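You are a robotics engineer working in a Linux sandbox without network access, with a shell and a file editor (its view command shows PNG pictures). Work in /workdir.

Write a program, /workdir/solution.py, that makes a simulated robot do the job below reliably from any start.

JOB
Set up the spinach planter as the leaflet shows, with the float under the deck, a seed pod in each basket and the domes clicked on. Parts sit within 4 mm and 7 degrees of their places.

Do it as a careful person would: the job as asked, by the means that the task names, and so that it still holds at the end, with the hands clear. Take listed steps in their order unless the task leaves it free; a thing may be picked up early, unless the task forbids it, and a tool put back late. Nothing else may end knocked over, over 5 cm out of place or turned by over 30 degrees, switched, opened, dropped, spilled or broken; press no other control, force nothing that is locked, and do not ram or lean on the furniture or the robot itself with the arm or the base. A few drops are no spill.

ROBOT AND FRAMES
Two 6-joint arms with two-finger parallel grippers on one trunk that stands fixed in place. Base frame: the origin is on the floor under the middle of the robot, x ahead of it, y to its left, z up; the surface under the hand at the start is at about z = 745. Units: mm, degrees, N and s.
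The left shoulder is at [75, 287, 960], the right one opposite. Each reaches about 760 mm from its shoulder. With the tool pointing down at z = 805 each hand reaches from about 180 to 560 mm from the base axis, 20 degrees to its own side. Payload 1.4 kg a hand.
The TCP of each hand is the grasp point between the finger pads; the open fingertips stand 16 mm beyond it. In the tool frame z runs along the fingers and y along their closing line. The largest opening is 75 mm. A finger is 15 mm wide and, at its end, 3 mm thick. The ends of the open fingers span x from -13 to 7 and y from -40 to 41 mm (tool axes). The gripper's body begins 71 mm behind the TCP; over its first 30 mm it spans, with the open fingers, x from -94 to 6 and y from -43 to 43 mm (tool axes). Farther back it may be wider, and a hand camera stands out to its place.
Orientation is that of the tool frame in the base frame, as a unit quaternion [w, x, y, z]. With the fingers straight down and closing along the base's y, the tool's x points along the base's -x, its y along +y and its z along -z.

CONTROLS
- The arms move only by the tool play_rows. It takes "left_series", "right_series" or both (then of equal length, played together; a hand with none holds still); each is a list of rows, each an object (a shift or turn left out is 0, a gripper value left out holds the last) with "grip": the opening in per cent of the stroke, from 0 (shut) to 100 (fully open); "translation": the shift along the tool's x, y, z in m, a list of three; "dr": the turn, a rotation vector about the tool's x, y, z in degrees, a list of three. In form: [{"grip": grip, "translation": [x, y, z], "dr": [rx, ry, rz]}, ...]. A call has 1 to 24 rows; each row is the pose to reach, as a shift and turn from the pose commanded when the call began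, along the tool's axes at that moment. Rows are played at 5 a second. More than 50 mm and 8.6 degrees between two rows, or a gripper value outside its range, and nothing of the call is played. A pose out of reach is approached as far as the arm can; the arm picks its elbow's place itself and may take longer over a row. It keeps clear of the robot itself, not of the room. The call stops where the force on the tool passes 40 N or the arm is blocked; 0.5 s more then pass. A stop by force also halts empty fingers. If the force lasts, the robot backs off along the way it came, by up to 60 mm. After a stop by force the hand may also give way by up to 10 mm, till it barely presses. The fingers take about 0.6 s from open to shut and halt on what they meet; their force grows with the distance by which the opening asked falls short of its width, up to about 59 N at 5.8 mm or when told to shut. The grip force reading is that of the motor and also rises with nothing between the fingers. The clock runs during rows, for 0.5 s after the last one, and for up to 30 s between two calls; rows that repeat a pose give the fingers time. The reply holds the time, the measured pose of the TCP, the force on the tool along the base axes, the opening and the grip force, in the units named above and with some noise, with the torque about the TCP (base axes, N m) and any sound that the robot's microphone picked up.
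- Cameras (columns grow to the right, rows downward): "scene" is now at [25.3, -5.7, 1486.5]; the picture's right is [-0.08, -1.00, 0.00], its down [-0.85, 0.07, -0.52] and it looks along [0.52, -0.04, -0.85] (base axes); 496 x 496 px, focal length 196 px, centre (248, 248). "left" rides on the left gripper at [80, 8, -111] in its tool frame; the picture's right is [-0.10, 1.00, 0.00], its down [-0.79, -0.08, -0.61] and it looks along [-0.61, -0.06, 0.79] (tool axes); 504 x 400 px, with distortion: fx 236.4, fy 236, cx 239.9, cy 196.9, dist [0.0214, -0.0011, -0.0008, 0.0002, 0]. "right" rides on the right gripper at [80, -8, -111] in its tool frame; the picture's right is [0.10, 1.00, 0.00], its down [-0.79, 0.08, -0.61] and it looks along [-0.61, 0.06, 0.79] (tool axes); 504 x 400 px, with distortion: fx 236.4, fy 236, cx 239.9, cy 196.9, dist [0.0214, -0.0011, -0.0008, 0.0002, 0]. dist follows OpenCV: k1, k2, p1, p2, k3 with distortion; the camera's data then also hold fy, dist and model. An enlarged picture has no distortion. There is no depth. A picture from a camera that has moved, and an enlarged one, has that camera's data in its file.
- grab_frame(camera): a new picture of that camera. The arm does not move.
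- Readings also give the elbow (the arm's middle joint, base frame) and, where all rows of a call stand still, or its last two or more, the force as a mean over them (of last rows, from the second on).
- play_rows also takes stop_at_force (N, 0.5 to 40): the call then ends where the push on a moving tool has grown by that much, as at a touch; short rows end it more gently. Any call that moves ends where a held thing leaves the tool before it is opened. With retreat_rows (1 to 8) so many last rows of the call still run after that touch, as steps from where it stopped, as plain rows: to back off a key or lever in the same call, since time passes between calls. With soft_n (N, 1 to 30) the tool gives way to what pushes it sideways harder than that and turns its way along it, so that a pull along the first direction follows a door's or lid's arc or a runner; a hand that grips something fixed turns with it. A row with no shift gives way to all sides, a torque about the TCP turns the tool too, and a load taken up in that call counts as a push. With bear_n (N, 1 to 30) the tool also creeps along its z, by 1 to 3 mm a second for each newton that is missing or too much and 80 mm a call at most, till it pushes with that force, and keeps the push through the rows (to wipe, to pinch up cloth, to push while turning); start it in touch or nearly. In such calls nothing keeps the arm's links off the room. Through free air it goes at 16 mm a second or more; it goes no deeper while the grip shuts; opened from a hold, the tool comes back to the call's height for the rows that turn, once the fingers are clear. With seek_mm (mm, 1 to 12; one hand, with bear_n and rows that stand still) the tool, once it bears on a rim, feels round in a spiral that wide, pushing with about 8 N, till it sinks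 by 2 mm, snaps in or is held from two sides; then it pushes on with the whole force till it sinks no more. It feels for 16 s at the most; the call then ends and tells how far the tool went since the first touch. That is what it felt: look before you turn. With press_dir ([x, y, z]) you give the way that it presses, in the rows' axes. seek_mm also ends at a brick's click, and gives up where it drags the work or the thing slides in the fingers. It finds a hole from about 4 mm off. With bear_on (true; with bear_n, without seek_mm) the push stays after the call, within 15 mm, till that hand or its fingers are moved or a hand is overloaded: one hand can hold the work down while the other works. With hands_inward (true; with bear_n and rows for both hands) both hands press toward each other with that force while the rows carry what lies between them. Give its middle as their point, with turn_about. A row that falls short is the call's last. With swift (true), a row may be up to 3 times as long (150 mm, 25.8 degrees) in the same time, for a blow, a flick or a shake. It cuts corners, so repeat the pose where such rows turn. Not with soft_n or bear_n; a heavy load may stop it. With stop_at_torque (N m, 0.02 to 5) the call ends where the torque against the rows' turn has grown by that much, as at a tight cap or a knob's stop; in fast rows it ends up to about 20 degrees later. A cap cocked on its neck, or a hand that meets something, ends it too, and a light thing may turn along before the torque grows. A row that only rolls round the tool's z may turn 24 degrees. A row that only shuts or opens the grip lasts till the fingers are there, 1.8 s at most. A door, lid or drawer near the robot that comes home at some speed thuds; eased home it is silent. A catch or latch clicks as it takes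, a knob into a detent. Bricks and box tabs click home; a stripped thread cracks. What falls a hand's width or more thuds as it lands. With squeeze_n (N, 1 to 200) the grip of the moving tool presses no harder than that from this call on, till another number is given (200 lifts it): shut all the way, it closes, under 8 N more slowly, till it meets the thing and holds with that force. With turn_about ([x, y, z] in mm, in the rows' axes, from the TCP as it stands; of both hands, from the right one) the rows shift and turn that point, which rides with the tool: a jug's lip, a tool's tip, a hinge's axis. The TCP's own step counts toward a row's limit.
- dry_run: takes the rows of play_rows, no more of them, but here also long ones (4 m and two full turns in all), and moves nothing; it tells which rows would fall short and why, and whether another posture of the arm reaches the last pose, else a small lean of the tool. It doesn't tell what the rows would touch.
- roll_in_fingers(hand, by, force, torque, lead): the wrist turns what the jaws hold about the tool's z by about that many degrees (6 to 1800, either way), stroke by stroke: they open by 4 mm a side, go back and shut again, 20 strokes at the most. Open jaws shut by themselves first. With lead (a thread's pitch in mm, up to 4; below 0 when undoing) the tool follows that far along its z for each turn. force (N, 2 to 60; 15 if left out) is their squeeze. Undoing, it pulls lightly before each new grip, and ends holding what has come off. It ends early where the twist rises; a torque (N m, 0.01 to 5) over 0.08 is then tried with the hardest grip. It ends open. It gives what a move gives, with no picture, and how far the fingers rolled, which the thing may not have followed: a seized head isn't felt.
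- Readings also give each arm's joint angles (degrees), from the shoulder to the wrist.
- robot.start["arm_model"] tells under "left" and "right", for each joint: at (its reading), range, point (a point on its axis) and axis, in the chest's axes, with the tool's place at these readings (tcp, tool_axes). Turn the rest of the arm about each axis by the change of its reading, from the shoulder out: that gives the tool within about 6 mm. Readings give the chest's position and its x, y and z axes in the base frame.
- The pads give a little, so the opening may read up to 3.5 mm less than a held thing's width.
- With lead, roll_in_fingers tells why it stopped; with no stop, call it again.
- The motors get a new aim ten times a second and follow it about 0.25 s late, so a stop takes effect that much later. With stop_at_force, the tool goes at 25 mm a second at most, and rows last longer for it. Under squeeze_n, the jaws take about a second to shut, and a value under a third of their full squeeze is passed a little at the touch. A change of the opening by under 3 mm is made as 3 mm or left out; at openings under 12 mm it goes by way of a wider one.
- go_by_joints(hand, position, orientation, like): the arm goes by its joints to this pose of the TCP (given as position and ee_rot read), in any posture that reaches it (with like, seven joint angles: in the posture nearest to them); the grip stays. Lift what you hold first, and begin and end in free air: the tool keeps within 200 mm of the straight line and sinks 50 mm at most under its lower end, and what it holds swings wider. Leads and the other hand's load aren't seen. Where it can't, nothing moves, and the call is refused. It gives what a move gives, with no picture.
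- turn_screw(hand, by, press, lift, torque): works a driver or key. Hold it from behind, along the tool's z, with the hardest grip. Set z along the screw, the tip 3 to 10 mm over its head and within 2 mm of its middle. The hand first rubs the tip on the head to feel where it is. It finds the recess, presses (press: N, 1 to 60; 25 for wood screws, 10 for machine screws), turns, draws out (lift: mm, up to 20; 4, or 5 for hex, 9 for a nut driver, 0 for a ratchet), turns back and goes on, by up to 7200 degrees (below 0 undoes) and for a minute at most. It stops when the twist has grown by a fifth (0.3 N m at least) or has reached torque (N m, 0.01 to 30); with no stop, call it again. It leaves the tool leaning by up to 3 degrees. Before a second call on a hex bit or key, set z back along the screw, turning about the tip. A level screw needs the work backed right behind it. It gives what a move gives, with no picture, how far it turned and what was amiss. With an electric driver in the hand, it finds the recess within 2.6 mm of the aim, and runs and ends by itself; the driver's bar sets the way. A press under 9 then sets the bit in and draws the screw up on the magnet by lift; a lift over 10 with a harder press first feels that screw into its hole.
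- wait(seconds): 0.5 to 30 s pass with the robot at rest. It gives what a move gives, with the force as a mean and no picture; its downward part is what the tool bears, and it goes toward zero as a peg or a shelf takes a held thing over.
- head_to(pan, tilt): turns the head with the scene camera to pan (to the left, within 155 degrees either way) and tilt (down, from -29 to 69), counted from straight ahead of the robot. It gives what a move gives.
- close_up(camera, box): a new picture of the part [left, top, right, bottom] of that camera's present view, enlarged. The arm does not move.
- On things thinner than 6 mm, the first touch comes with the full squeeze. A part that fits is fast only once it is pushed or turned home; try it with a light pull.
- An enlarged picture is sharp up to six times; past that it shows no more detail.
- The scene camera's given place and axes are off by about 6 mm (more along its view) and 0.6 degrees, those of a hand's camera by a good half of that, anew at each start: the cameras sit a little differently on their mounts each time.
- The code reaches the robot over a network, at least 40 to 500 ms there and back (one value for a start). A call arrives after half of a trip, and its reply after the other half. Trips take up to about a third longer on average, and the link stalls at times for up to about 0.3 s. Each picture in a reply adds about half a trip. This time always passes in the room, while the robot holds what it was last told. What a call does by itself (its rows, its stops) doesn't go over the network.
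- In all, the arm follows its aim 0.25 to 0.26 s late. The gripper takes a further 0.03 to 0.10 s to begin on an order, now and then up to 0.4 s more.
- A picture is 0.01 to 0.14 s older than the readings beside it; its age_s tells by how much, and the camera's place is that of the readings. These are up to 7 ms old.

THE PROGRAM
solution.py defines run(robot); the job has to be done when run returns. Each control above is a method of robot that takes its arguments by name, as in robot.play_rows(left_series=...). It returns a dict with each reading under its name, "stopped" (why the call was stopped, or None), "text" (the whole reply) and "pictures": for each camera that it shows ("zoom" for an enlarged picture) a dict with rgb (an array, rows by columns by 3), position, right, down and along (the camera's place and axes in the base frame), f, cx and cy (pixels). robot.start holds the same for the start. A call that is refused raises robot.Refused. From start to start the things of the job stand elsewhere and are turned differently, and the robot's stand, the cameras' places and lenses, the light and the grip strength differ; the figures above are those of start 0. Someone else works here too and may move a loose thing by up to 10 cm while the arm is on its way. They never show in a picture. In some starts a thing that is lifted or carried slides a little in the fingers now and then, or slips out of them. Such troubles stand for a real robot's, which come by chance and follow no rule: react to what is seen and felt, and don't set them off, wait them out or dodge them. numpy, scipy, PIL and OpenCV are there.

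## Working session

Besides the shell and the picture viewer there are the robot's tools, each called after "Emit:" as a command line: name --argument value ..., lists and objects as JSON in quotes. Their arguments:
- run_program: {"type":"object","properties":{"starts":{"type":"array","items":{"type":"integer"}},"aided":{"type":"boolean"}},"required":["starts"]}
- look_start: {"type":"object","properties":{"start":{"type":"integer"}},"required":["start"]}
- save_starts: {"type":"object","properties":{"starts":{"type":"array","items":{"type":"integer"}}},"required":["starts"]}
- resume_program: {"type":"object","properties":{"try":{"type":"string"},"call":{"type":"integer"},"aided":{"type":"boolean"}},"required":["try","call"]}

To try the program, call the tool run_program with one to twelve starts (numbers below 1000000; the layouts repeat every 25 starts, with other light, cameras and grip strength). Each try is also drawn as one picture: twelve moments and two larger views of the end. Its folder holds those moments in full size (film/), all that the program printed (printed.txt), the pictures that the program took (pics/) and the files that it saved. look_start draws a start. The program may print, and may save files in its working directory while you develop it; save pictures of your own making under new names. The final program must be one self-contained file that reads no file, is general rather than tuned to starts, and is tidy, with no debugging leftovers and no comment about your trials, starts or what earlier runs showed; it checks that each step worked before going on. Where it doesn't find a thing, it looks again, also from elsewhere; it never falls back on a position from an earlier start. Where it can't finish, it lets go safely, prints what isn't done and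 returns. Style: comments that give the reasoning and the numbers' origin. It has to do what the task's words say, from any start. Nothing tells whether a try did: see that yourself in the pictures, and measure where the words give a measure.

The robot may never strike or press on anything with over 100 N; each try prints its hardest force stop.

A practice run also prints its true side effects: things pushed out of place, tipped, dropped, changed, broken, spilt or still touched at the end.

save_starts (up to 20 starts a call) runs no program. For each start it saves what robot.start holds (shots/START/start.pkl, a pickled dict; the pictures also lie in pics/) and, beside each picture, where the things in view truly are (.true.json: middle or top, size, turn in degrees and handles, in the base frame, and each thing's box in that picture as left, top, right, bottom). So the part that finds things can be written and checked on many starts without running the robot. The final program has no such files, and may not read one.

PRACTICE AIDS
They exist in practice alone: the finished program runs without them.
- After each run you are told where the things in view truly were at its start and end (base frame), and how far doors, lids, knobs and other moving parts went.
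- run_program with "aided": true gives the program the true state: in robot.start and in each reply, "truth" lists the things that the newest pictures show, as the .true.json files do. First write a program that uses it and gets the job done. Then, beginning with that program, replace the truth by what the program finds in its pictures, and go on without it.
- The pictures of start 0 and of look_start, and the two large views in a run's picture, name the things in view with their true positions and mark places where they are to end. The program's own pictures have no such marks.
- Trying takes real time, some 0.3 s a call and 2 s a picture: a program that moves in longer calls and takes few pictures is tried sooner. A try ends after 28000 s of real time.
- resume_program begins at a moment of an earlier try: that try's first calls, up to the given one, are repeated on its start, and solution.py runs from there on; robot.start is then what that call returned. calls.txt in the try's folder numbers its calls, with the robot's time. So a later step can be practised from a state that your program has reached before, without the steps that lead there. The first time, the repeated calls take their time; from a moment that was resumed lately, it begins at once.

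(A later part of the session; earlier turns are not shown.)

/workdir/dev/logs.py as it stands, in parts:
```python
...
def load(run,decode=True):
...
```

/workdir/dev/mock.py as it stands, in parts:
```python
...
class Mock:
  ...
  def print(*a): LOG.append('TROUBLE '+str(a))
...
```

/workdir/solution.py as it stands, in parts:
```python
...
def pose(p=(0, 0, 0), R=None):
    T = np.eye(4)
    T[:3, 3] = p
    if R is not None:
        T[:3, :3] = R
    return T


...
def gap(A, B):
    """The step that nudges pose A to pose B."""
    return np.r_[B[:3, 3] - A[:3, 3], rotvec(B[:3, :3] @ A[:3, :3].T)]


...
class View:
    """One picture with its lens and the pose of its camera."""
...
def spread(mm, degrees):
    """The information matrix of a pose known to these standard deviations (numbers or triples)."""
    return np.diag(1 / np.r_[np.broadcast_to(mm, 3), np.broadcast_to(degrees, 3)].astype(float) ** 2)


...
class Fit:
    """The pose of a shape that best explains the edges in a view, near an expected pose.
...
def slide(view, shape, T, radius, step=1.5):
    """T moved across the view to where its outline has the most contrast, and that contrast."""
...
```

```bash
cd /workdir && sed -n 1,346p src/50_scene.py
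```

```text
# ---------------------------------------------------------------------------
# Finding things in pictures
# ---------------------------------------------------------------------------
WORK_LOW, WORK_HIGH = vec(130, -760), vec(800, 760)  # the part of the bench that the hands can reach


def corners(low, high):
    return box(*zip(low, high)).points


def level(T, z):
    return pose((T[0, 3], T[1, 3], z), turn(Z * heading(T[:3, 0])))


def disc(diameter):
    return cv2.getStructuringElement(cv2.MORPH_ELLIPSE, (2 * int(diameter / 2) + 1,) * 2)


def top_view(view, T, low, high, mm):
    """The picture as if seen square on to the x-y plane of T; rows run along x, columns along y."""
    x, y = np.meshgrid(np.arange(low[0], high[0], mm), np.arange(low[1], high[1], mm), indexing="ij")
    return view.colours(view.project(apply(T, np.stack([x, y, 0 * x], -1))))


def find_long_part(view, shape, height, feet, yaws):
    """The best fit of a long, level part anywhere on the bench, by the edges of its face at `height`.

    feet lists the levels on which it may stand. The search compares the directions of edges, as
    their strength changes with the light.
    """
    mm, found = 2.0, []
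    rows = shape.outline(vec(0, 0, 2000))
    rows = rows[abs(rows[:, 2] - height) < 6]
    shown = copy(view)
    shown.smooth = np.pad(1 - np.float32(view.silhouette(view.blockers))[1:-1, 1:-1], 1)[..., None].repeat(3, -1)
    for foot in feet:
        image, known = (top_view(v, pose((foot + height) * Z), WORK_LOW, WORK_HIGH, mm) for v in (view, shown))
        layers = []
        for tone in np.unique(rows[:, 9:12], axis=0):
            slope = np.dstack(np.gradient(cv2.GaussianBlur(logs(image) @ tone, (0, 0), 1.2)))
            layers.append((rows[(rows[:, 9:12] == tone).all(1)],
                           np.float32(known[..., :1] * slope / np.hypot(np.linalg.norm(slope, axis=-1, keepdims=True), 0.05))))
        for yaw in yaws:
            R, score = turn(Z * yaw), 0
            half = (abs(rows[:, :3] @ R.T).max(0)[:2] / mm).astype(int) + 2
            for some, layer in layers:
                mask = np.zeros((*2 * half + 1, 2), np.float32)
                np.add.at(mask, tuple((np.round(some[:, :3] @ R[:2].T / mm).astype(int) + half).T), -some[:, 6:9] @ R[:2].T)
                score = score + cv2.matchTemplate(layer, mask, cv2.TM_CCORR)
            best = np.unravel_index(score.argmax(), score.shape)
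            found.append((score.max(), pose(np.r_[WORK_LOW + (best + half) * mm, foot], R)))
    found.sort(key=lambda f: -f[0])
    note("long", [(round(s / len(rows), 2), T[:2, 3].round(), round(heading(T[:3, 0]))) for s, T in found[:4]])  # dev
    fits = [Fit(view, shape, T, spread((20, 20, 8), (tilt, tilt, 4)), reaches=(8, 6, 4, 2.5, 2))
            for _, T in found[:4] for tilt in (0.6, 8)]
    return max(fits, key=lambda f: f.count * (1 + f.weakest))


def find_fallen_bar(view, T):
    """The best fit of the light bar where it has fallen over, either way, within 120 mm of T."""
    shifts, found = np.array([(x, y, 0) for x in range(-120, 121, 3) for y in range(-120, 121, 8)], float), []
    for way in (0, 180):
        starts = [level(T, BOARD_Z) @ pose(R=turn(Z * (way + yaw))) @ BAR.fallen for yaw in range(-30, 31, 2)]
        scores = np.array([scan(view, BAR, start, shifts) for start in starts])
        i, k = np.unravel_index(scores.argmax(), scores.shape)
        found.append(Fit(view, BAR, shifted(starts[i], shifts[k]), spread((10, 10, 1), (0.3, 2, 3)), reaches=(8, 6, 4, 2.5, 2)))
    return max(found, key=lambda f: f.support + f.weakest)


def find_holder(view, spots, holes):
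    """The best fit of the holder, with posts in these holes, within 100 mm along x and 50 along y of some poses."""
    kit, found = Group([(HOLDER, np.eye(4))] + [(POST, T) for T in holes]), []
    shifts = np.array([(x, y, 0) for x in range(-102, 103, 3) for y in range(-51, 52, 3)], float)
    for T in spots:
        score = scan(view, kit, T, shifts)
        found.append(Fit(view, kit, shifted(T, shifts[score.argmax()]), spread((5, 5, 1), (0.3, 0.3, 3))))
    return max(found, key=lambda f: f.count)


class Board:
    """The board under the tank, whose edges show as thin dark lines, and the bench round it.

    It is sought square to a guessed pose; `plainness` tells how well its side edges show so.
    """

    def __init__(self, views, guess):
        low, high, across, along = vec(-290, -520), vec(160, 520), 0, 0
        for view in views:
            grey = logs(top_view(view, guess, low, high, 1.0)).mean(-1)
            dark = cv2.GaussianBlur(grey, (0, 0), 3.0) - grey
            across = np.maximum(across, np.median(dark[150:430], 0))
            along = np.maximum(along, np.percentile(np.diff(grey[:, 160:880], axis=0), 25, axis=1))
        width = int(2 * BOARD_HALF[1])
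        both = across[:-width] + across[width:]
        # The front edge is the last step up from the shaded front face before the tank's own.
        x, y = low + BOARD_HALF + (100 + along[100:150].argmax(), both.argmax())
        self.pose, self.plainness = guess @ pose((x, y, 0)), both.max()
        self.solids = [box((0, 2000), (-2000, 2000), (0, BENCH_Z)),
                       box(*zip(-BOARD_HALF, BOARD_HALF), (-20, 0)).at(self.pose)]

    def inside(self, points):
        """How far points lie within the board's outline."""
        return (BOARD_HALF - abs(apply(inv(self.pose), points)[..., :2])).min(-1)

    def rests(self, shape, R, view, pixel):
        """The poses of a part with axes R and its middle at a pixel: on the board, on the bench, or
        tipped over the edge between. The edge is known to about 4 mm. Each comes with its tilt's doubt."""
        high, low = (standing(shape, R, view, pixel, z) for z in (BOARD_Z, BENCH_Z))
        skin = apply(low, shape.skin)
        foot, middle = skin[skin[:, 2] < BENCH_Z + 4], apply(standing(shape, R, view, pixel, BENCH_Z + 5), shape.middle)
        poses = [(high, 1.0)] * bool(self.inside(apply(high, shape.middle)) > -4)
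        poses += [(low, 1.0)] * bool(self.inside(skin[skin[:, 2] < BOARD_Z]).max() < 4)
        local = apply(inv(self.pose), middle)[:2]
        k = (BOARD_HALF - abs(local)).argmin()
        outward = self.pose[:3, k] * np.sign(local[k])
        span = np.ptp(foot @ outward)
        if span > 30 and -span / 2 - 4 < self.inside(middle) < 4:
            tip = turn(np.cross(Z, outward) * np.degrees(np.arcsin((BOARD_Z - BENCH_Z) / (0.88 * span))))
            poses.append((standing(shape, tip @ R, view, pixel, BENCH_Z), 4.0))
        return poses or [(low, 3.0)]


def standing(shape, R, view, pixel, ground):
    """The pose of a round part with axes R that touches the ground and has its middle at a pixel."""
    height = -((shape.skin - shape.middle) @ R[2]).min()
    return pose(view.on_plane(pixel, ground + height) - R @ shape.middle, R)


def find_rim(view, T):
    """A dome looks much the same either way up, but for its bright rim when that faces the eye.

    Returns T moved to where such a ring shows, and how plainly it does (-1 to 1; 0 if it faces away).
    """
    if angle(view.eye - T[:3, 3], -T[:3, 2]) > 68:
        return T, 0.0
    shifts = np.array(list(product(np.arange(-8, 8.1, 0.7), np.arange(-8, 8.1, 0.7), [0])))
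    inside, on, outside = (logs(view.colours(view.project(apply(T, circle((0, 0, 0), r, ANY)[:, :3]) + shifts[:, None]))) @ RIM
                           for r in (18.8, 21.2, 23.6))
    ridge = np.tanh((on - np.maximum(inside, outside)) / 0.05).mean(1)
    return shifted(T, shifts[ridge.argmax()] * (ridge.max() > 0.2)), float(ridge.max())


def by_its_rim(view, T):
    """A dome's pose refitted to its rim, if that shows; it may be tipped any way over something."""
    def merit(fit):  # a ring is the same either way up, but the dome has to touch the ground
        return fit.count - fit.surprise / 2 - max(abs(lowest(fit.pose) - (BENCH_Z + BOARD_Z) / 2) - 9, 0)

    def lowest(T):
        return apply(T, DOME.skin)[:, 2].min()

    axes = [turn(Z * yaw) @ turn(Y * tilt) for tilt in (10, 20, 30, 150, 165) for yaw in range(0, 360, 45)]
    starts = [T] + [standing(DOME, R, view, view.project(apply(T, DOME.middle)), lowest(T)) for R in axes]
    fit = max((Fit(view, Rim(), start, spread(5, 8), reaches=(12, 8, 5, 3, 2, 2)) for start in starts), key=merit)
    note("rim", round(fit.support, 2), fit.count, round(fit.surprise, 1), round(merit(fit) / max(fit.samples, 1), 2), gap(T, fit.pose), off_truth(DOME, fit.pose))  # dev
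    if fit.support < 0.66 or merit(fit) < 25:
        return T
    # The ring's size says less about its distance than the ground does.
    ray = unit(fit.pose[:3, 3] - view.eye)
    return shifted(fit.pose, ray * np.clip((lowest(T) - lowest(fit.pose)) / ray[2], -4, 4) / 2)


def by_its_cap(view, thing):
    """A standing post refitted to its top, in a list that is empty if that does not show."""
    if thing.shape is not POST:
        return []
    start = slide(view, Cap(), thing.pose, 8 * view.scale(apply(thing.pose, POST.height * Z)), 1.0)[0]
    fit = Fit(view, Cap(), thing.pose, spread((3, 3, 1), 0.4), start, (4, 3, 2, 2))
    note("cap", round(fit.support, 2), fit.count, gap(thing.pose, fit.pose), off_truth(POST, fit.pose))  # dev
    return [Thing(POST, fit.pose)] * (fit.support > 0.55 and fit.count > 10)


# How each round part can come to rest: the angles of its axis from the vertical.
POSTURES = {BASKET: (0, 180, 75), POD: (0, 180, 84), DOME: (0, 180, 90), FLOAT: (0, 99), POST: (0, 90)}


class Search:
    """The loose round parts that a view shows on the wood.

    Each pixel's colour, compared with the wood round it, speaks for or against each kind of part.
    Silhouettes in every posture are matched to that; the best are then fitted to the edges.
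    """

    def __init__(self, view, board, known, least_red=0.18):
        self.view, self.board = view, board
        pixels = np.stack(np.meshgrid(np.arange(view.size[0]), np.arange(view.size[1])), -1)
        self.ground = view.on_plane(pixels, BOARD_Z)
        down = view.ray(pixels)[..., 2] < -0.2
        self.mm = view.scale(view.on_plane(view.size * (0.5, 0.4), BOARD_Z + 20))  # pixels per mm
        covered = cv2.dilate(view.silhouette(known + view.fingers), disc(5 * self.mm)) > 0
        rgb = logs(view.smooth)
        features = np.stack([rgb[..., 1], rgb[..., 0] - rgb[..., 1], rgb[..., 1] - rgb[..., 2]], -1)
        wood = down & ~covered & (features[..., 1] > least_red) & (features[..., 2] > 0.08)
        self.usual = np.median(features[wood], 0) if wood.any() else vec(4.7, 0.35, 0.4)
        off = features - self.usual
        wood &= (abs(off[..., 1]) < 0.17) & ((off[..., 0] > -0.2) | (off[..., 2] > -0.1))
        weight = wood.astype(np.float32) + 1e-3
        blur = (int(70 * self.mm) | 1,) * 2
        local = cv2.blur(np.float32(off * wood[..., None]), blur) / cv2.blur(weight, blur)[..., None]
        bright, red, yellow = np.moveaxis(off - local, -1, 0)
        # Against the wood, in log units: pods and baskets are 0.3 to 0.9 darker and 0.25 less yellow
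        # (shadows keep their yellow), domes and white are 0.25 less red, the float's rod 0.7 more.
        dark = np.minimum((-yellow - 0.09) / 0.08, (-bright - 0.12) / 0.15)
        # A pod's shaded side has too little light to show its hue, but is darker than shadows, by 0.85 or more.
        peat = np.minimum(np.maximum(dark, (-bright - 0.85) / 0.15), (red + 0.26) / 0.05)
        pale = np.minimum((-red - 0.13) / 0.06, (bright + 0.35) / 0.15)
        rod, white = (red - 0.25) / 0.12, np.minimum(pale, bright / 0.1 + 0.5)
        # The evidence for each of a shape's solids; blobs in the last one start the search.
        self.evidence = {BASKET: [dark, dark], POD: [peat], DOME: [pale], POST: [pale], FLOAT: [np.maximum(white, -0.4), rod]}
        self.evidence = {shape: np.float32(np.clip(e, -1, 1)) for shape, e in self.evidence.items()}
        self.other = ~wood & ~covered & down
        # The bench ends 60 mm before the board, and the floor beyond it is dark too.
        # The float's tall rod may show before something that is known; nothing else is so red.
        self.open = np.ones_like(covered)
        self.close(covered & (rod < 0.5) | ~down | (self.ground[..., 0] < board.pose[0, 3] - BOARD_HALF[0] - 50))

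    def close(self, pixels):
        """Leave out pixels that are hidden or explained; they count a little against any part."""
        self.open &= ~pixels
        for layers in self.evidence.values():
            layers[:, pixels] = -0.2

    def all(self, shapes):
        """Every part in view as (shape, pose, quality), the plainest first."""
        found = []
        for kinds, size in (((FLOAT,), 3), ((BASKET, POD), 15), ((DOME,), 24), ((POST,), 8)):
            if set(kinds) & set(shapes):
                seeds = np.max([cv2.blur(self.evidence[kind][-1], (int(size * self.mm) | 1,) * 2) for kind in kinds], 0)
                seeds *= ((self.ground[..., :2] > WORK_LOW) & (self.ground[..., :2] < WORK_HIGH)).all(-1)
                for _ in range(14):
                    _, top, _, seed = cv2.minMaxLoc(seeds * self.open)
                    if top < 0.45:
                        break
                    best = self.explain(kinds, vec(*seed))
                    cv2.circle(seeds, seed, int(20 * self.mm), 0, -1)
                    if best and best[2] > 0.5:
                        found.append(best)
                        self.close(cv2.dilate(self.view.silhouette(placed(*best[:2])), disc(3 * self.mm)) > 0)
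        return found

    def explain(self, shapes, seed):
        """The shape, pose and quality that best account for the blob at this pixel."""
        matches = []
        for shape in shapes:
            for tilt in POSTURES[shape]:
                yaws = range(0, 360, 12 if shape.height < 90 else 6) if tilt % 180 else (0,)
                tried = [self.match(shape, turn(Z * yaw) @ turn(Y * tilt), seed) for yaw in yaws]
                tried.sort(key=lambda m: -m[0])
                matches += tried[:1] + [m for m in tried if m[2][:, 2] @ tried[0][2][:, 2] < 0][:1]
        most = max(m[0] for m in matches)
        fits = [self.refine(shape, *rest) for gain, shape, R, pixel in matches if gain > max(0.55 * most, 0)
                for rest in self.board.rests(shape, R, self.view, pixel)]
        return max(fits, key=lambda f: f[2], default=None)

    def match(self, shape, R, seed):
        """How much evidence a silhouette can cover near the seed, and the pixel of its middle then."""
        T = standing(shape, R, self.view, seed, (BOARD_Z + BENCH_Z) / 2)
        pixels = self.view.project(apply(T, shape.skin[::5]))
        corner = np.floor(pixels.min(0)) - 3
        size = np.minimum(np.ceil(pixels.max(0)) + 4 - corner, 400)
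        masks = np.float32(self.masks(shape, T, size, corner))
        reach = int(min(0.75 * shape.height * self.view.scale(apply(T, shape.middle)), 150))
        gain = sum(cv2.matchTemplate(self.cut(evidence, corner - reach, size + 2 * reach), mask, cv2.TM_CCORR)
                   for evidence, mask in zip(self.evidence[shape], masks))
        # The silhouette has to cover the seed.
        covers = self.cut(masks.sum(0)[::-1, ::-1], corner + size - 1 - seed - reach, gain.shape[::-1], 0.0)
        _, top, _, at = cv2.minMaxLoc(np.where(covers > 0, gain, -1e9))
        return top, shape, R, seed + at - reach

    def masks(self, shape, T, *window):
        """The pixels of each of a shape's solids; the nearer one counts where they overlap."""
        masks = [self.view.silhouette([solid], *window) for solid in placed(shape, T)]
        front = masks[-1 if (self.view.eye - T[:3, 3]) @ T[:3, 2] > 0 else 0]
        return [mask > 0 if mask is front else mask > front for mask in masks]

    def cut(self, image, corner, size, outside=-0.2):
        """A window of an image; what lies outside the picture counts a little against."""
        move = np.float32([[1, 0, -corner[0]], [0, 1, -corner[1]]])
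        return cv2.warpAffine(image, move, tuple(int(v) for v in size), flags=cv2.INTER_NEAREST, borderValue=outside)

    def refine(self, shape, T, tilt):
        """Fit the edges, with the part resting on the ground; the quality is 1 for a perfect match."""
        view = self.view
        T, ridge = find_rim(view, T) if shape is DOME else (T, 0)
        pivot, tilt = pose(apply(T, shape.middle), turn(Z * heading(T[:3, 2]))), tilt + 5 * (ridge > 0.2)
        fit = Fit(view, shape, T, spread_about(pivot, T, (8, 8, 1 + tilt / 3), (tilt, tilt, 12)), reaches=(6, 4, 3, 2))
        T = fit.pose
        masks = self.masks(shape, T)
        mask = np.uint8(sum(masks))
        rim = (cv2.dilate(mask, disc(8 * self.mm)) > cv2.dilate(mask, disc(2 * self.mm))) & self.open
        inside = (mask > 0) & self.open
        framed = view.within(view.project(apply(T, shape.middle)), 12 * self.mm + 4)
        if inside.sum() < 0.5 * mask.sum() or not rim.any() or not framed:
            return shape, T, 0.0
        layers = self.evidence[shape]
        agreement = (sum(e[m & inside].sum() for e, m in zip(layers, masks)) / inside.sum() + 1) / 2
        agreement -= (layers[:, rim].max(0) > 0).mean()
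        # Most parts stand upright, and then look much like one that lies, or is tipped over the edge, and points away.
        usual = (0.1 if shape is FLOAT else 0.04) * (T[2, 2] > 0.9) - 0.04 * (shape is DOME and abs(T[2, 2]) < 0.5)
        usual -= 0.06 * (shape in (BASKET, POD) and tilt > 1)
        return shape, T, float(fit.support + agreement) / 2 + usual + 0.3 * ridge - 0.005 * min(fit.surprise, 20)

    def clutter(self, parts):
        """Solids for what stands off the board and is wider than any part, such as the leaflet.

        A sheen on the wood may pass for that too, so a solid begins behind any of the parts that it would enclose.
        """
        other = self.other & self.open & (self.board.inside(self.ground) < -10)
        other = cv2.morphologyEx(np.uint8(other), cv2.MORPH_CLOSE, disc(7 * self.mm))
        wide = cv2.dilate(cv2.erode(other, disc(78 * self.mm)), disc(110 * self.mm)) & other
        count, labels = cv2.connectedComponents(wide)
        solids = []
        dark = np.uint8(self.evidence[BASKET][0] > 0)
        beside = cv2.dilate(cv2.erode(dark, disc(17 * self.mm)), disc(40 * self.mm)) > 0  # a basket or pod, with its shadow
        for patch in (labels == i for i in range(1, count)):
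            points = np.minimum(self.view.on_plane(np.argwhere(patch & ~beside)[:, ::-1], BENCH_Z)[:, :2], WORK_HIGH + 400)
            for x, y, _ in (part.middle for part in parts):
                if len(points) and cv2.pointPolygonTest(cv2.convexHull(np.float32(points)), (x, y), False) > 0:
                    points = points[points[:, 0] > x + 50]
            if len(points) > (60 * self.mm) ** 2 and dark[patch].mean() < 0.5:
                outline = cv2.approxPolyDP(cv2.convexHull(np.float32(points)), 2, True)[:, 0]
                # A patch that stretches far away from the camera is something upright.
                top = 350 if np.ptp(points[:, 0]) > 260 else 40
                solids.append(Solid([(x, y, BENCH_Z + z) for x, y in outline for z in (0, top)]))
                self.close(patch)  # dev
        return solids


class Head:
    """The scene camera. It stays put, and the tank fixes its true pose."""

    def __init__(self, robot):
        self.robot, self.correction = robot, np.eye(4)
        robot.head_to(pan=0, tilt=58)
        robot.wait(seconds=0.5)
        self.whole = View(robot.grab_frame(camera="scene")["pictures"]["scene"])

    def look(self, points, margin=4):
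        view = take(self.robot, "scene", self.whole, points, margin)
        view.pose = self.correction @ view.given
        return view

    def anchor(self, seen, actual):
        self.correction = actual @ inv(seen) @ self.correction
        self.whole.pose = self.correction @ self.whole.given
```

```bash
cd /workdir && cat > /tmp/track.py <<'E'
import sys, glob, json, numpy as np, cv2, importlib.util
spec=importlib.util.spec_from_file_location('s','/workdir/solution.py'); s=importlib.util.module_from_spec(spec); spec.loader.exec_module(s)
run=sys.argv[1]; x,y=map(float,sys.argv[2:4])
T=None
for f in sorted(glob.glob(f'/workdir/runs/{run}/pics/*_zoom.json'),key=lambda p:int(p.split('/')[-1].split('_')[0])):
    d=json.load(open(f))
    if d['position'][2]<1400: continue
    d['rgb']=cv2.imread(f[:-5]+'.png')[...,::-1]
    v=s.View(d)
    if T is None:
        T0=s.pose((x,y,s.BOARD_Z))
        if v.f[0]<600: continue
        T=s.slide(v,s.TANK,T0,25,2)[0]
        T=s.Fit(v,s.TANK,T,s.spread(6,1),reaches=(8,6,4,2.5,2)).pose; first=T; last=T
    fit=s.Fit(v,s.TANK,T,s.spread((3,3,0.01),(0.01,0.01,1)),reaches=(8,6,4,2.5,2))
    if fit.support>0.6 and fit.count>60:
        T=fit.pose
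        g=s.gap(first,T)
        if np.abs(s.gap(last,T)[:2]).max()>0.5 or abs(s.gap(last,T)[5])>0.25:
            print(f.split('/')[-1],round(fit.support,2),fit.count,np.round(g[[0,1,5]],1)); last=T
E
python3 /tmp/track.py 043_start129 316 -130; sed -n 1,251p src/55_stock.py
```

```text
499_zoom.json 0.71 214 [-0.3  0.5  0. ]
537_zoom.json 0.81 127 [-0.  -0.2  0. ]
597_zoom.json 0.75 226 [-0.3  0.3  0. ]
652_zoom.json 0.76 230 [ 2.4 -3.2 -0.9]
656_zoom.json 0.88 140 [ 2.6 -3.9 -1. ]
669_zoom.json 0.76 229 [ 2.4 -3.2 -0.9]
690_zoom.json 0.86 136 [ 2.6 -3.8 -1. ]
702_zoom.json 0.75 226 [ 2.4 -3.2 -0.9]


def shift_of_ends(A, B):
    """How far the ends of the planter would move from one pose to another."""
    return float(np.linalg.norm(apply(A, BAR.ends) - apply(B, BAR.ends), axis=1).max())


class Scene:
    """What stands where: the tank with what is fitted in it, and the parts that wait."""

    def __init__(self, robot):
        self.head = head = Head(robot)
        self.wanted = [FLOAT, DECK] + 4 * [BASKET, POD, DOME] + 2 * [POST] + [BAR]
        self.fitted = []  # the parts in the planter, with poses in the tank's frame
        self.loose = []   # the parts that wait
        self.left = []    # the solids of a part that was just let go, till the next look
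        view = head.look(corners((250, -380, BOARD_Z), (650, 330, 830)))
        fit = find_long_part(view, TANK, TANK_HEIGHT, [BOARD_Z], range(-12, 13, 3))
        if fit.support < 0.6:
            fit = find_long_part(head.look(None), TANK, TANK_HEIGHT, [BOARD_Z], range(-45, 46, 3))
        view = head.look(apply(fit.pose, corners((-50, -185, 0), (240, 185, 70))))
        fit = Fit(view, TANK, level(fit.pose, BOARD_Z), spread((20, 20, 8), (0.6, 0.6, 4)), fit.pose)
        if fit.support < 0.6:
            raise Trouble("the tank is not in sight")
        self.tank = level(fit.pose, BOARD_Z)
        head.anchor(fit.pose, self.tank)
        view.pose = head.correction @ view.given
        self.last_seen = {}
        for shape, foot in ((DECK, BOARD_Z + 10), (BAR, BOARD_Z)):  # the deck comes on two 10 mm blocks
            view.blockers = self.assembly()
            self.last_seen[shape] = level(find_long_part(view, shape, shape.height, [foot], range(-9, 10, 3)).pose, foot)
        dev_frame(self)  # dev
        views = self.wide_views()
        self.board, self.clutter = Board(views, self.tank @ pose(90 * X)), []  # the tank comes at the board's front
        self.tank_then = self.tank  # where it stood when the board was last found
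        spots = [self.board.pose @ pose((x, y, 0)) for x in (-100, 100) for y in range(-400, 401, 100)]
        self.holder = Thing(HOLDER, level(find_holder(views[2], spots, HOLDER.holes).pose, BOARD_Z))
        self.list_long_parts(view, views[2])
        known = self.solids()
        self.list_round_parts(views)
        # The leaflet is 0.24 less red than the wood, whatever the camera's cast; a sheen takes off up to 0.18.
        least_red = min(max(Search(wide, self.board, []).usual[1] for wide in views) - 0.18, 0.18)
        for wide in views:
            self.clutter += Search(wide, self.board, known + self.clutter, least_red).clutter(self.loose)
        self.list_round_parts(views)

    def assembly(self, tank=TANK.solids):
        return [solid.at(self.tank) for solid in sum((thing.solids for thing in self.fitted), tank)]

    def solids(self, without=(), tank=TANK.solids):
        return sum((thing.solids for thing in self.loose + [self.holder] if thing not in without), self.assembly(tank))

    def before(self, thing):
        """The solids that may hide a loose part: the board too, if the part is down on the bench."""
        return self.solids(without=[thing]) + self.board.solids[1:] * bool(thing.points[:, 2].min() < BOARD_Z - 8)

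    def levels(self, thing):
        """The poses that a part may have: by the board's edge, the head cannot tell whether it is on the board or the bench."""
        ray, up = thing.middle - self.head.whole.eye, (BOARD_Z - BENCH_Z) * np.sign(BOARD_Z - 6 - thing.points[:, 2].min())
        unsure = thing.shape in (FLOAT, BASKET, POD, DOME) and abs(self.board.inside(thing.middle)) < 25
        return [thing.pose] + [shifted(thing.pose, ray * up / ray[2])] * bool(unsure)

    def room(self, without=(), more=(), clutter_back=0):
        clutter = [solid.at(pose(clutter_back * X)) for solid in self.clutter]
        return Room(self.board.solids + TRUNK + clutter + self.left + self.solids(without, TANK.walls) + list(more))

    def in_holder(self, thing):
        return thing.shape is POST and Room(self.holder.solids).gaps(balls_at(thing.pose, POST.balls))[0] < -3

    def planter(self):
        """The tank and its deck as one shape, which the other parts in it hide here and there."""
        members = [(TANK, np.eye(4))] + [(thing.shape, thing.pose) for thing in self.fitted if thing.shape is DECK]
        return Group(members, [solid for thing in self.fitted if thing.shape is not DECK for solid in thing.solids])

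    def wide_views(self):
        return [self.head.look(corners((180, low, BENCH_Z), (720, low + 560, 800))) for low in (180, -280, -740)]

    def tank_view(self, more=np.zeros((0, 3))):
        tall = any(thing.shape is POST for thing in self.fitted) or DOME not in self.wanted
        return self.head.look(np.vstack([apply(self.tank, corners((-50, -185, 0), (50, 185, 250 if tall else 120))), more]))

    # -- the long parts ------------------------------------------------------
    def trace_up(self, view, shape, height, T, feet):
        """The pose of a long part that stood at T: there still, or wherever it has got to; None if not in sight.

        feet lists the levels on which it may stand; with more than one, it may also lie askew.
        """
        fit = Fit(view, shape, T, spread((3, 3, 0.2), (0.05, 0.05, 1)))
        note("trace", height, round(fit.support, 2), round(fit.weakest, 2), fit.count, gap(T, fit.pose))  # dev
        if fit.weakest > 0.35:
            return fit.pose
        wide = self.head.look(np.vstack([at[:3, 3] + corners((-170, -300, 0), (170, 300, 60)) for at in (T, self.tank)]))
        wide.blockers = view.blockers
        anew = find_long_part(wide, shape, height, feet, heading(T[:3, 0]) + np.arange(-36, 37, 3)).pose
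        fit = self.closer(shape, height, anew, np.eye(4), feet, view.blockers)
        if shape is BAR and fit.weakest < 0.7:
            anew = find_fallen_bar(wide, T).pose @ inv(BAR.fallen)
            fit = max(fit, self.closer(BAR, height, anew, BAR.fallen, feet, view.blockers), key=lambda f: f.support + f.weakest)
        # Glare washes out many edges; it is enough then that the search over the whole bench leads back to T.
        return fit.pose if fit.support > (0.4 if shift_of_ends(T, fit.pose) < 3 else 0.6) else None

    def closer(self, shape, height, T, posture, feet, blockers):
        """The best fit of a long part in an enlarged picture, near T @ posture."""
        view = self.head.look(apply(T, corners((-50, -190, 0), (50, 190, height))), 8)
        view.blockers, ray, reaches = blockers, unit(T[:3, 3] - view.eye), (8, 6, 4, 2.5, 2)
        # One picture tells little about distance: so each level is tried, on the same line of sight.
        starts = [level(shifted(T, ray * (z - T[2, 3]) / ray[2]), z) @ posture for z in feet]
        fits = [Fit(view, shape, start, spread((5, 5, 0.2), (0.05, 0.05, 2)), reaches=reaches) for start in starts]
        fit, free = max(fits, key=lambda f: f.weakest), Fit(view, shape, T @ posture, spread(8, (3, 8, 3)), reaches=reaches)
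        return free if len(feet) > 1 and free.weakest > fit.weakest + 0.1 else fit

    def find_tank(self, view):
        """Bring the tank's pose up to date, as it is loose; returns how far it has moved."""
        T = self.trace_up(view, self.planter(), TANK_HEIGHT, self.tank, [BOARD_Z])
        if T is None:
            raise Trouble("the tank is not in sight")
        moved = shift_of_ends(self.tank, T)
        # A view that an arm partly hides is good to about half a millimetre only.
        if moved > 1 or not view.blockers:
            self.tank = level(T, BOARD_Z)
        return moved

    def find_board(self, views):
        """If the tank has moved, the board may have gone with it, and all that stands on it."""
        if shift_of_ends(self.tank_then, self.tank) > 5:
            old, along = self.board.pose, self.tank @ inv(self.tank_then)
            self.board = max((Board(views, guess) for guess in (old, along @ old)), key=lambda board: board.plainness)
            self.tank_then, along = self.tank, self.board.pose @ inv(old)
            note("BOARD", gap(old, self.board.pose), round(self.board.plainness, 2))  # dev
            if shift_of_ends(old, self.board.pose) > 4:
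                self.holder = Thing(HOLDER, along @ self.holder.pose)
                self.last_seen = {shape: along @ T for shape, T in self.last_seen.items()}

    def list_long_parts(self, view, side_view):
        self.loose = []
        for shape in (DECK, BAR):
            if shape in self.wanted:
                view.blockers = self.solids() if shape is BAR else []
                feet = [BENCH_Z, BOARD_Z] + [BOARD_Z + 10, BOARD_Z + TANK_HEIGHT] * (shape is DECK)
                T = self.trace_up(view, shape, shape.height, self.last_seen[shape], feet)
                if T is not None:
                    self.last_seen[shape] = T
                    self.loose.append(Thing(shape, T))
        posts = self.posts_in(side_view, self.holder.pose)
        if len(posts) < self.wanted.count(POST):  # perhaps the holder has been moved
            view = self.head.look(apply(self.holder.pose, corners((-130, -170, 0), (130, 170, 200))))
            spots = [self.holder.pose @ pose((0, y, 0), turn(Z * yaw)) for y in (-100, 0, 100) for yaw in (-12, 0, 12)]
            fits = [find_holder(view, spots, holes) for holes in [HOLDER.holes] + [[hole] for hole in HOLDER.holes]]
            T = level(max(fits, key=lambda f: f.count * f.support).pose, BOARD_Z)
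            note("HOLDER", gap(self.holder.pose, T), [(f.count, round(f.support, 2)) for f in fits])  # dev
            if len(self.posts_in(view, T)) > len(posts):
                self.holder, posts = Thing(HOLDER, T), self.posts_in(view, T)
        self.loose += posts

    def posts_in(self, view, holder):
        """The posts mirror the wood, so few of their edges show. But an empty hole is nearly black:
        1.3 darker than the block in log units, where a post's foot is 0.4 darker."""
        view.blockers, posts = self.solids(without=[self.holder]) + placed(HOLDER, holder), []
        for T in holder @ HOLDER.holes:
            hole, block = (np.median(logs(view.colours(view.project(apply(T, circle(40 * Z, r, ANY)[:, :3]))))[:, 0])
                           for r in (3, 14))
            fit = Fit(view, POST, T, spread((1, 1, 0.2), 1), reaches=(4, 3, 2))
            note("hole", round(fit.support, 2), round(hole - block, 2))  # dev
            if fit.support > 0.4 and hole - block > -0.75:
                posts.append(Thing(POST, T))
        return posts

    # -- the round parts -----------------------------------------------------
    def sought(self):
        """The kinds of round part that may lie about."""
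        missing = self.wanted.count(POST) > sum(thing.shape is POST for thing in self.loose)
        return [shape for shape in (FLOAT, BASKET, POD, DOME) if shape in self.wanted] + [POST] * missing

    def search(self, view, sought=None, everywhere=False):
        """The round parts that a view shows on the wood, each with its quality."""
        tall = [thing for thing in self.loose if thing.shape in (DECK, BAR, POST) and thing is not sought]
        view.blockers = self.solids(without=[thing for thing in self.loose if thing not in tall])
        search = Search(view, self.board, view.blockers + ([] if everywhere else self.clutter))
        return [(Thing(shape, T), quality) for shape, T, quality in search.all(self.sought() + ([sought.shape] if sought else []))]

    def list_round_parts(self, views):
        for thing, quality in sorted(sum((self.search(view) for view in views), []), key=lambda f: -f[1]):
            if quality > 0.63 and all(norm(thing.middle - other.middle) > 22 for other in self.loose):
                self.loose.append(thing)
                note("survey", round(quality, 2), off_truth(thing.shape, thing.pose))  # dev

    def merge(self, thing):
        """Take in a part as a hand camera saw it, in place of what was listed there."""
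        self.loose = [other for other in self.loose if norm(thing.middle - other.middle) > 22] + [thing]
        self.clutter = [solid for solid in self.clutter if Room([solid]).gaps(np.r_[thing.middle, 0][None]) > 0]

    # -- checking ------------------------------------------------------------
    def mouth(self, view, seat):
        """The log colour of a basket's mouth against the green of the deck before it, and how much
        brighter than that its middle is."""
        def colours(xs, ys, z):
            return logs(view.colours(view.project(apply(self.tank, vec(*seat.pose[:2, 3], z) + list(product(xs, ys, [0]))))))

        top, deck = POD_Z + POD.height, np.median(colours((-26, -23, -20), (-28, -24, 24, 28), LEDGE_Z + DECK_THICKNESS)[:, 1])
        ring = np.median(colours((-7, -4, 4, 7), (-7, -4, 4, 7), top), 0)
        return ring - deck, colours(range(-4, 5), range(-4, 5), top)[:, 1].max() - ring[1]

    def refit(self, view, thing):
        """The fit of a part that sits level in the planter, near its pose in the tank's frame."""
        others = [solid for other in self.fitted if other is not thing for solid in other.solids]
        view.blockers = [solid.at(self.tank) for solid in TANK.walls + others]
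        tilt = 0.05 if thing.shape in (DECK, BAR) else 1
        return Fit(view, thing.shape, self.tank @ thing.pose, spread((2, 2, 0.3), (tilt, tilt, 1)), reaches=(5, 3, 2, 2))

    def seated(self, view, seat):
        """The part as it sits in its seat, in the tank's frame; None if the picture does not show it there."""
        shape, T = seat.shape, self.tank @ seat.pose
        if shape in (POD, DOME):
            # Their edges are faint here, but colours tell. The mouth's red is -1.4 if it is empty and -0.4
            # with a pod, whose seed is 0.7 brighter; its blue is -0.75 then, and 0.1 under a dome.
            (red, _, blue), seed = self.mouth(view, seat)
            note("seated", shape.name, np.round([red, blue, seed], 2).tolist(), "TRUE", in_tank(shape, T))  # dev
            there = blue > -0.35 if shape is DOME else red > -0.85 and blue < -0.35 and seed > 0.35
            return Thing(shape, seat.pose) if there else None
        fit = self.refit(view, Thing(shape, seat.pose))
        # What has caught on a rim stands 8 mm or more too high there, and so appears 4 mm farther off.
        aside = np.linalg.norm((apply(fit.pose, shape.ends) - apply(T, shape.ends))[:, :2], axis=1).max()
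        keep("seated", view, shape, fit.pose)  # dev
        note("seated", shape.name, round(fit.support, 2), round(fit.weakest, 2), fit.count, round(fit.surprise, 1), gap(T, fit.pose), round(aside, 1), "TRUE", in_tank(shape, fit.pose))  # dev
        # An empty seat shows up to 0.4 of a part's edges, and 0.15 of a long one's in its weakest direction.
        shows = fit.support > 0.45 and fit.weakest > 0.25 if shape in (DECK, BAR) else fit.support > 0.55
        return Thing(shape, inv(self.tank) @ fit.pose) if shows and aside < (2.5 if shape is DECK else 3.8) else None

    def check(self, seat=None):
        """Look at the planter, the arms being out of sight; returns the part that sits in the seat, if one does."""
        view, self.left = self.tank_view(), []
        self.find_tank(view)
        # Baskets have 2 mm of play in the deck, and a dome has to meet its basket where that is now.
        for i, thing in enumerate(self.fitted):
            if seat and seat.shape is DOME and thing.shape is BASKET and abs(thing.pose[1, 3] - seat.pose[1, 3]) < 20:
                fit = self.refit(view, thing)
                note("basket", round(fit.support, 2), gap(self.tank @ thing.pose, fit.pose), in_tank(BASKET, fit.pose))  # dev
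                if fit.support > 0.75:
                    self.fitted[i] = Thing(BASKET, level(inv(self.tank) @ fit.pose, BASKET_Z))
        return seat and self.seated(view, seat)

    def accept(self, thing):
        self.fitted.append(thing)
        self.wanted.remove(thing.shape)

    def survey(self):
        """List the parts that wait, the arms being out of sight."""
        views = self.wide_views()
        self.find_board(views)
        self.list_long_parts(views[1], views[2])
        self.list_round_parts(views)
```

```bash
cd /workdir && ls runs/043_start129/pics/*.png | sed 's/.*\///' | awk -F_ '$1>=600 && $1<=672' | tr '\n' ' '; python3 - <<'E'
import glob, cv2, numpy as np
fs=[f for f in sorted(glob.glob('/workdir/runs/043_start129/pics/*.png')) if 622<=int(f.split('/')[-1][:3])<=656]
t=[]
for f in fs[-12:]:
    im=cv2.resize(cv2.imread(f),(400,400)); cv2.putText(im,f.split('/')[-1],(5,20),0,0.7,(255,0,0),2); t.append(im)
while len(t)%4: t.append(0*t[0])
cv2.imwrite('/tmp/m.png',np.vstack([np.hstack(t[i:i+4]) for i in range(0,len(t),4)]))
E
```

```text
605_zoom.png 607_zoom.png 608_right.png 615_zoom.png 616_zoom.png 617_zoom.png 618_zoom.png 619_zoom.png 622_right.png 624_right.png 630_zoom.png 631_zoom.png 635_right.png 642_zoom.png 652_zoom.png 653_zoom.png 654_zoom.png 655_zoom.png 656_zoom.png 659_right.png 661_right.png 668_zoom.png 669_zoom.png 672_right.png 
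```

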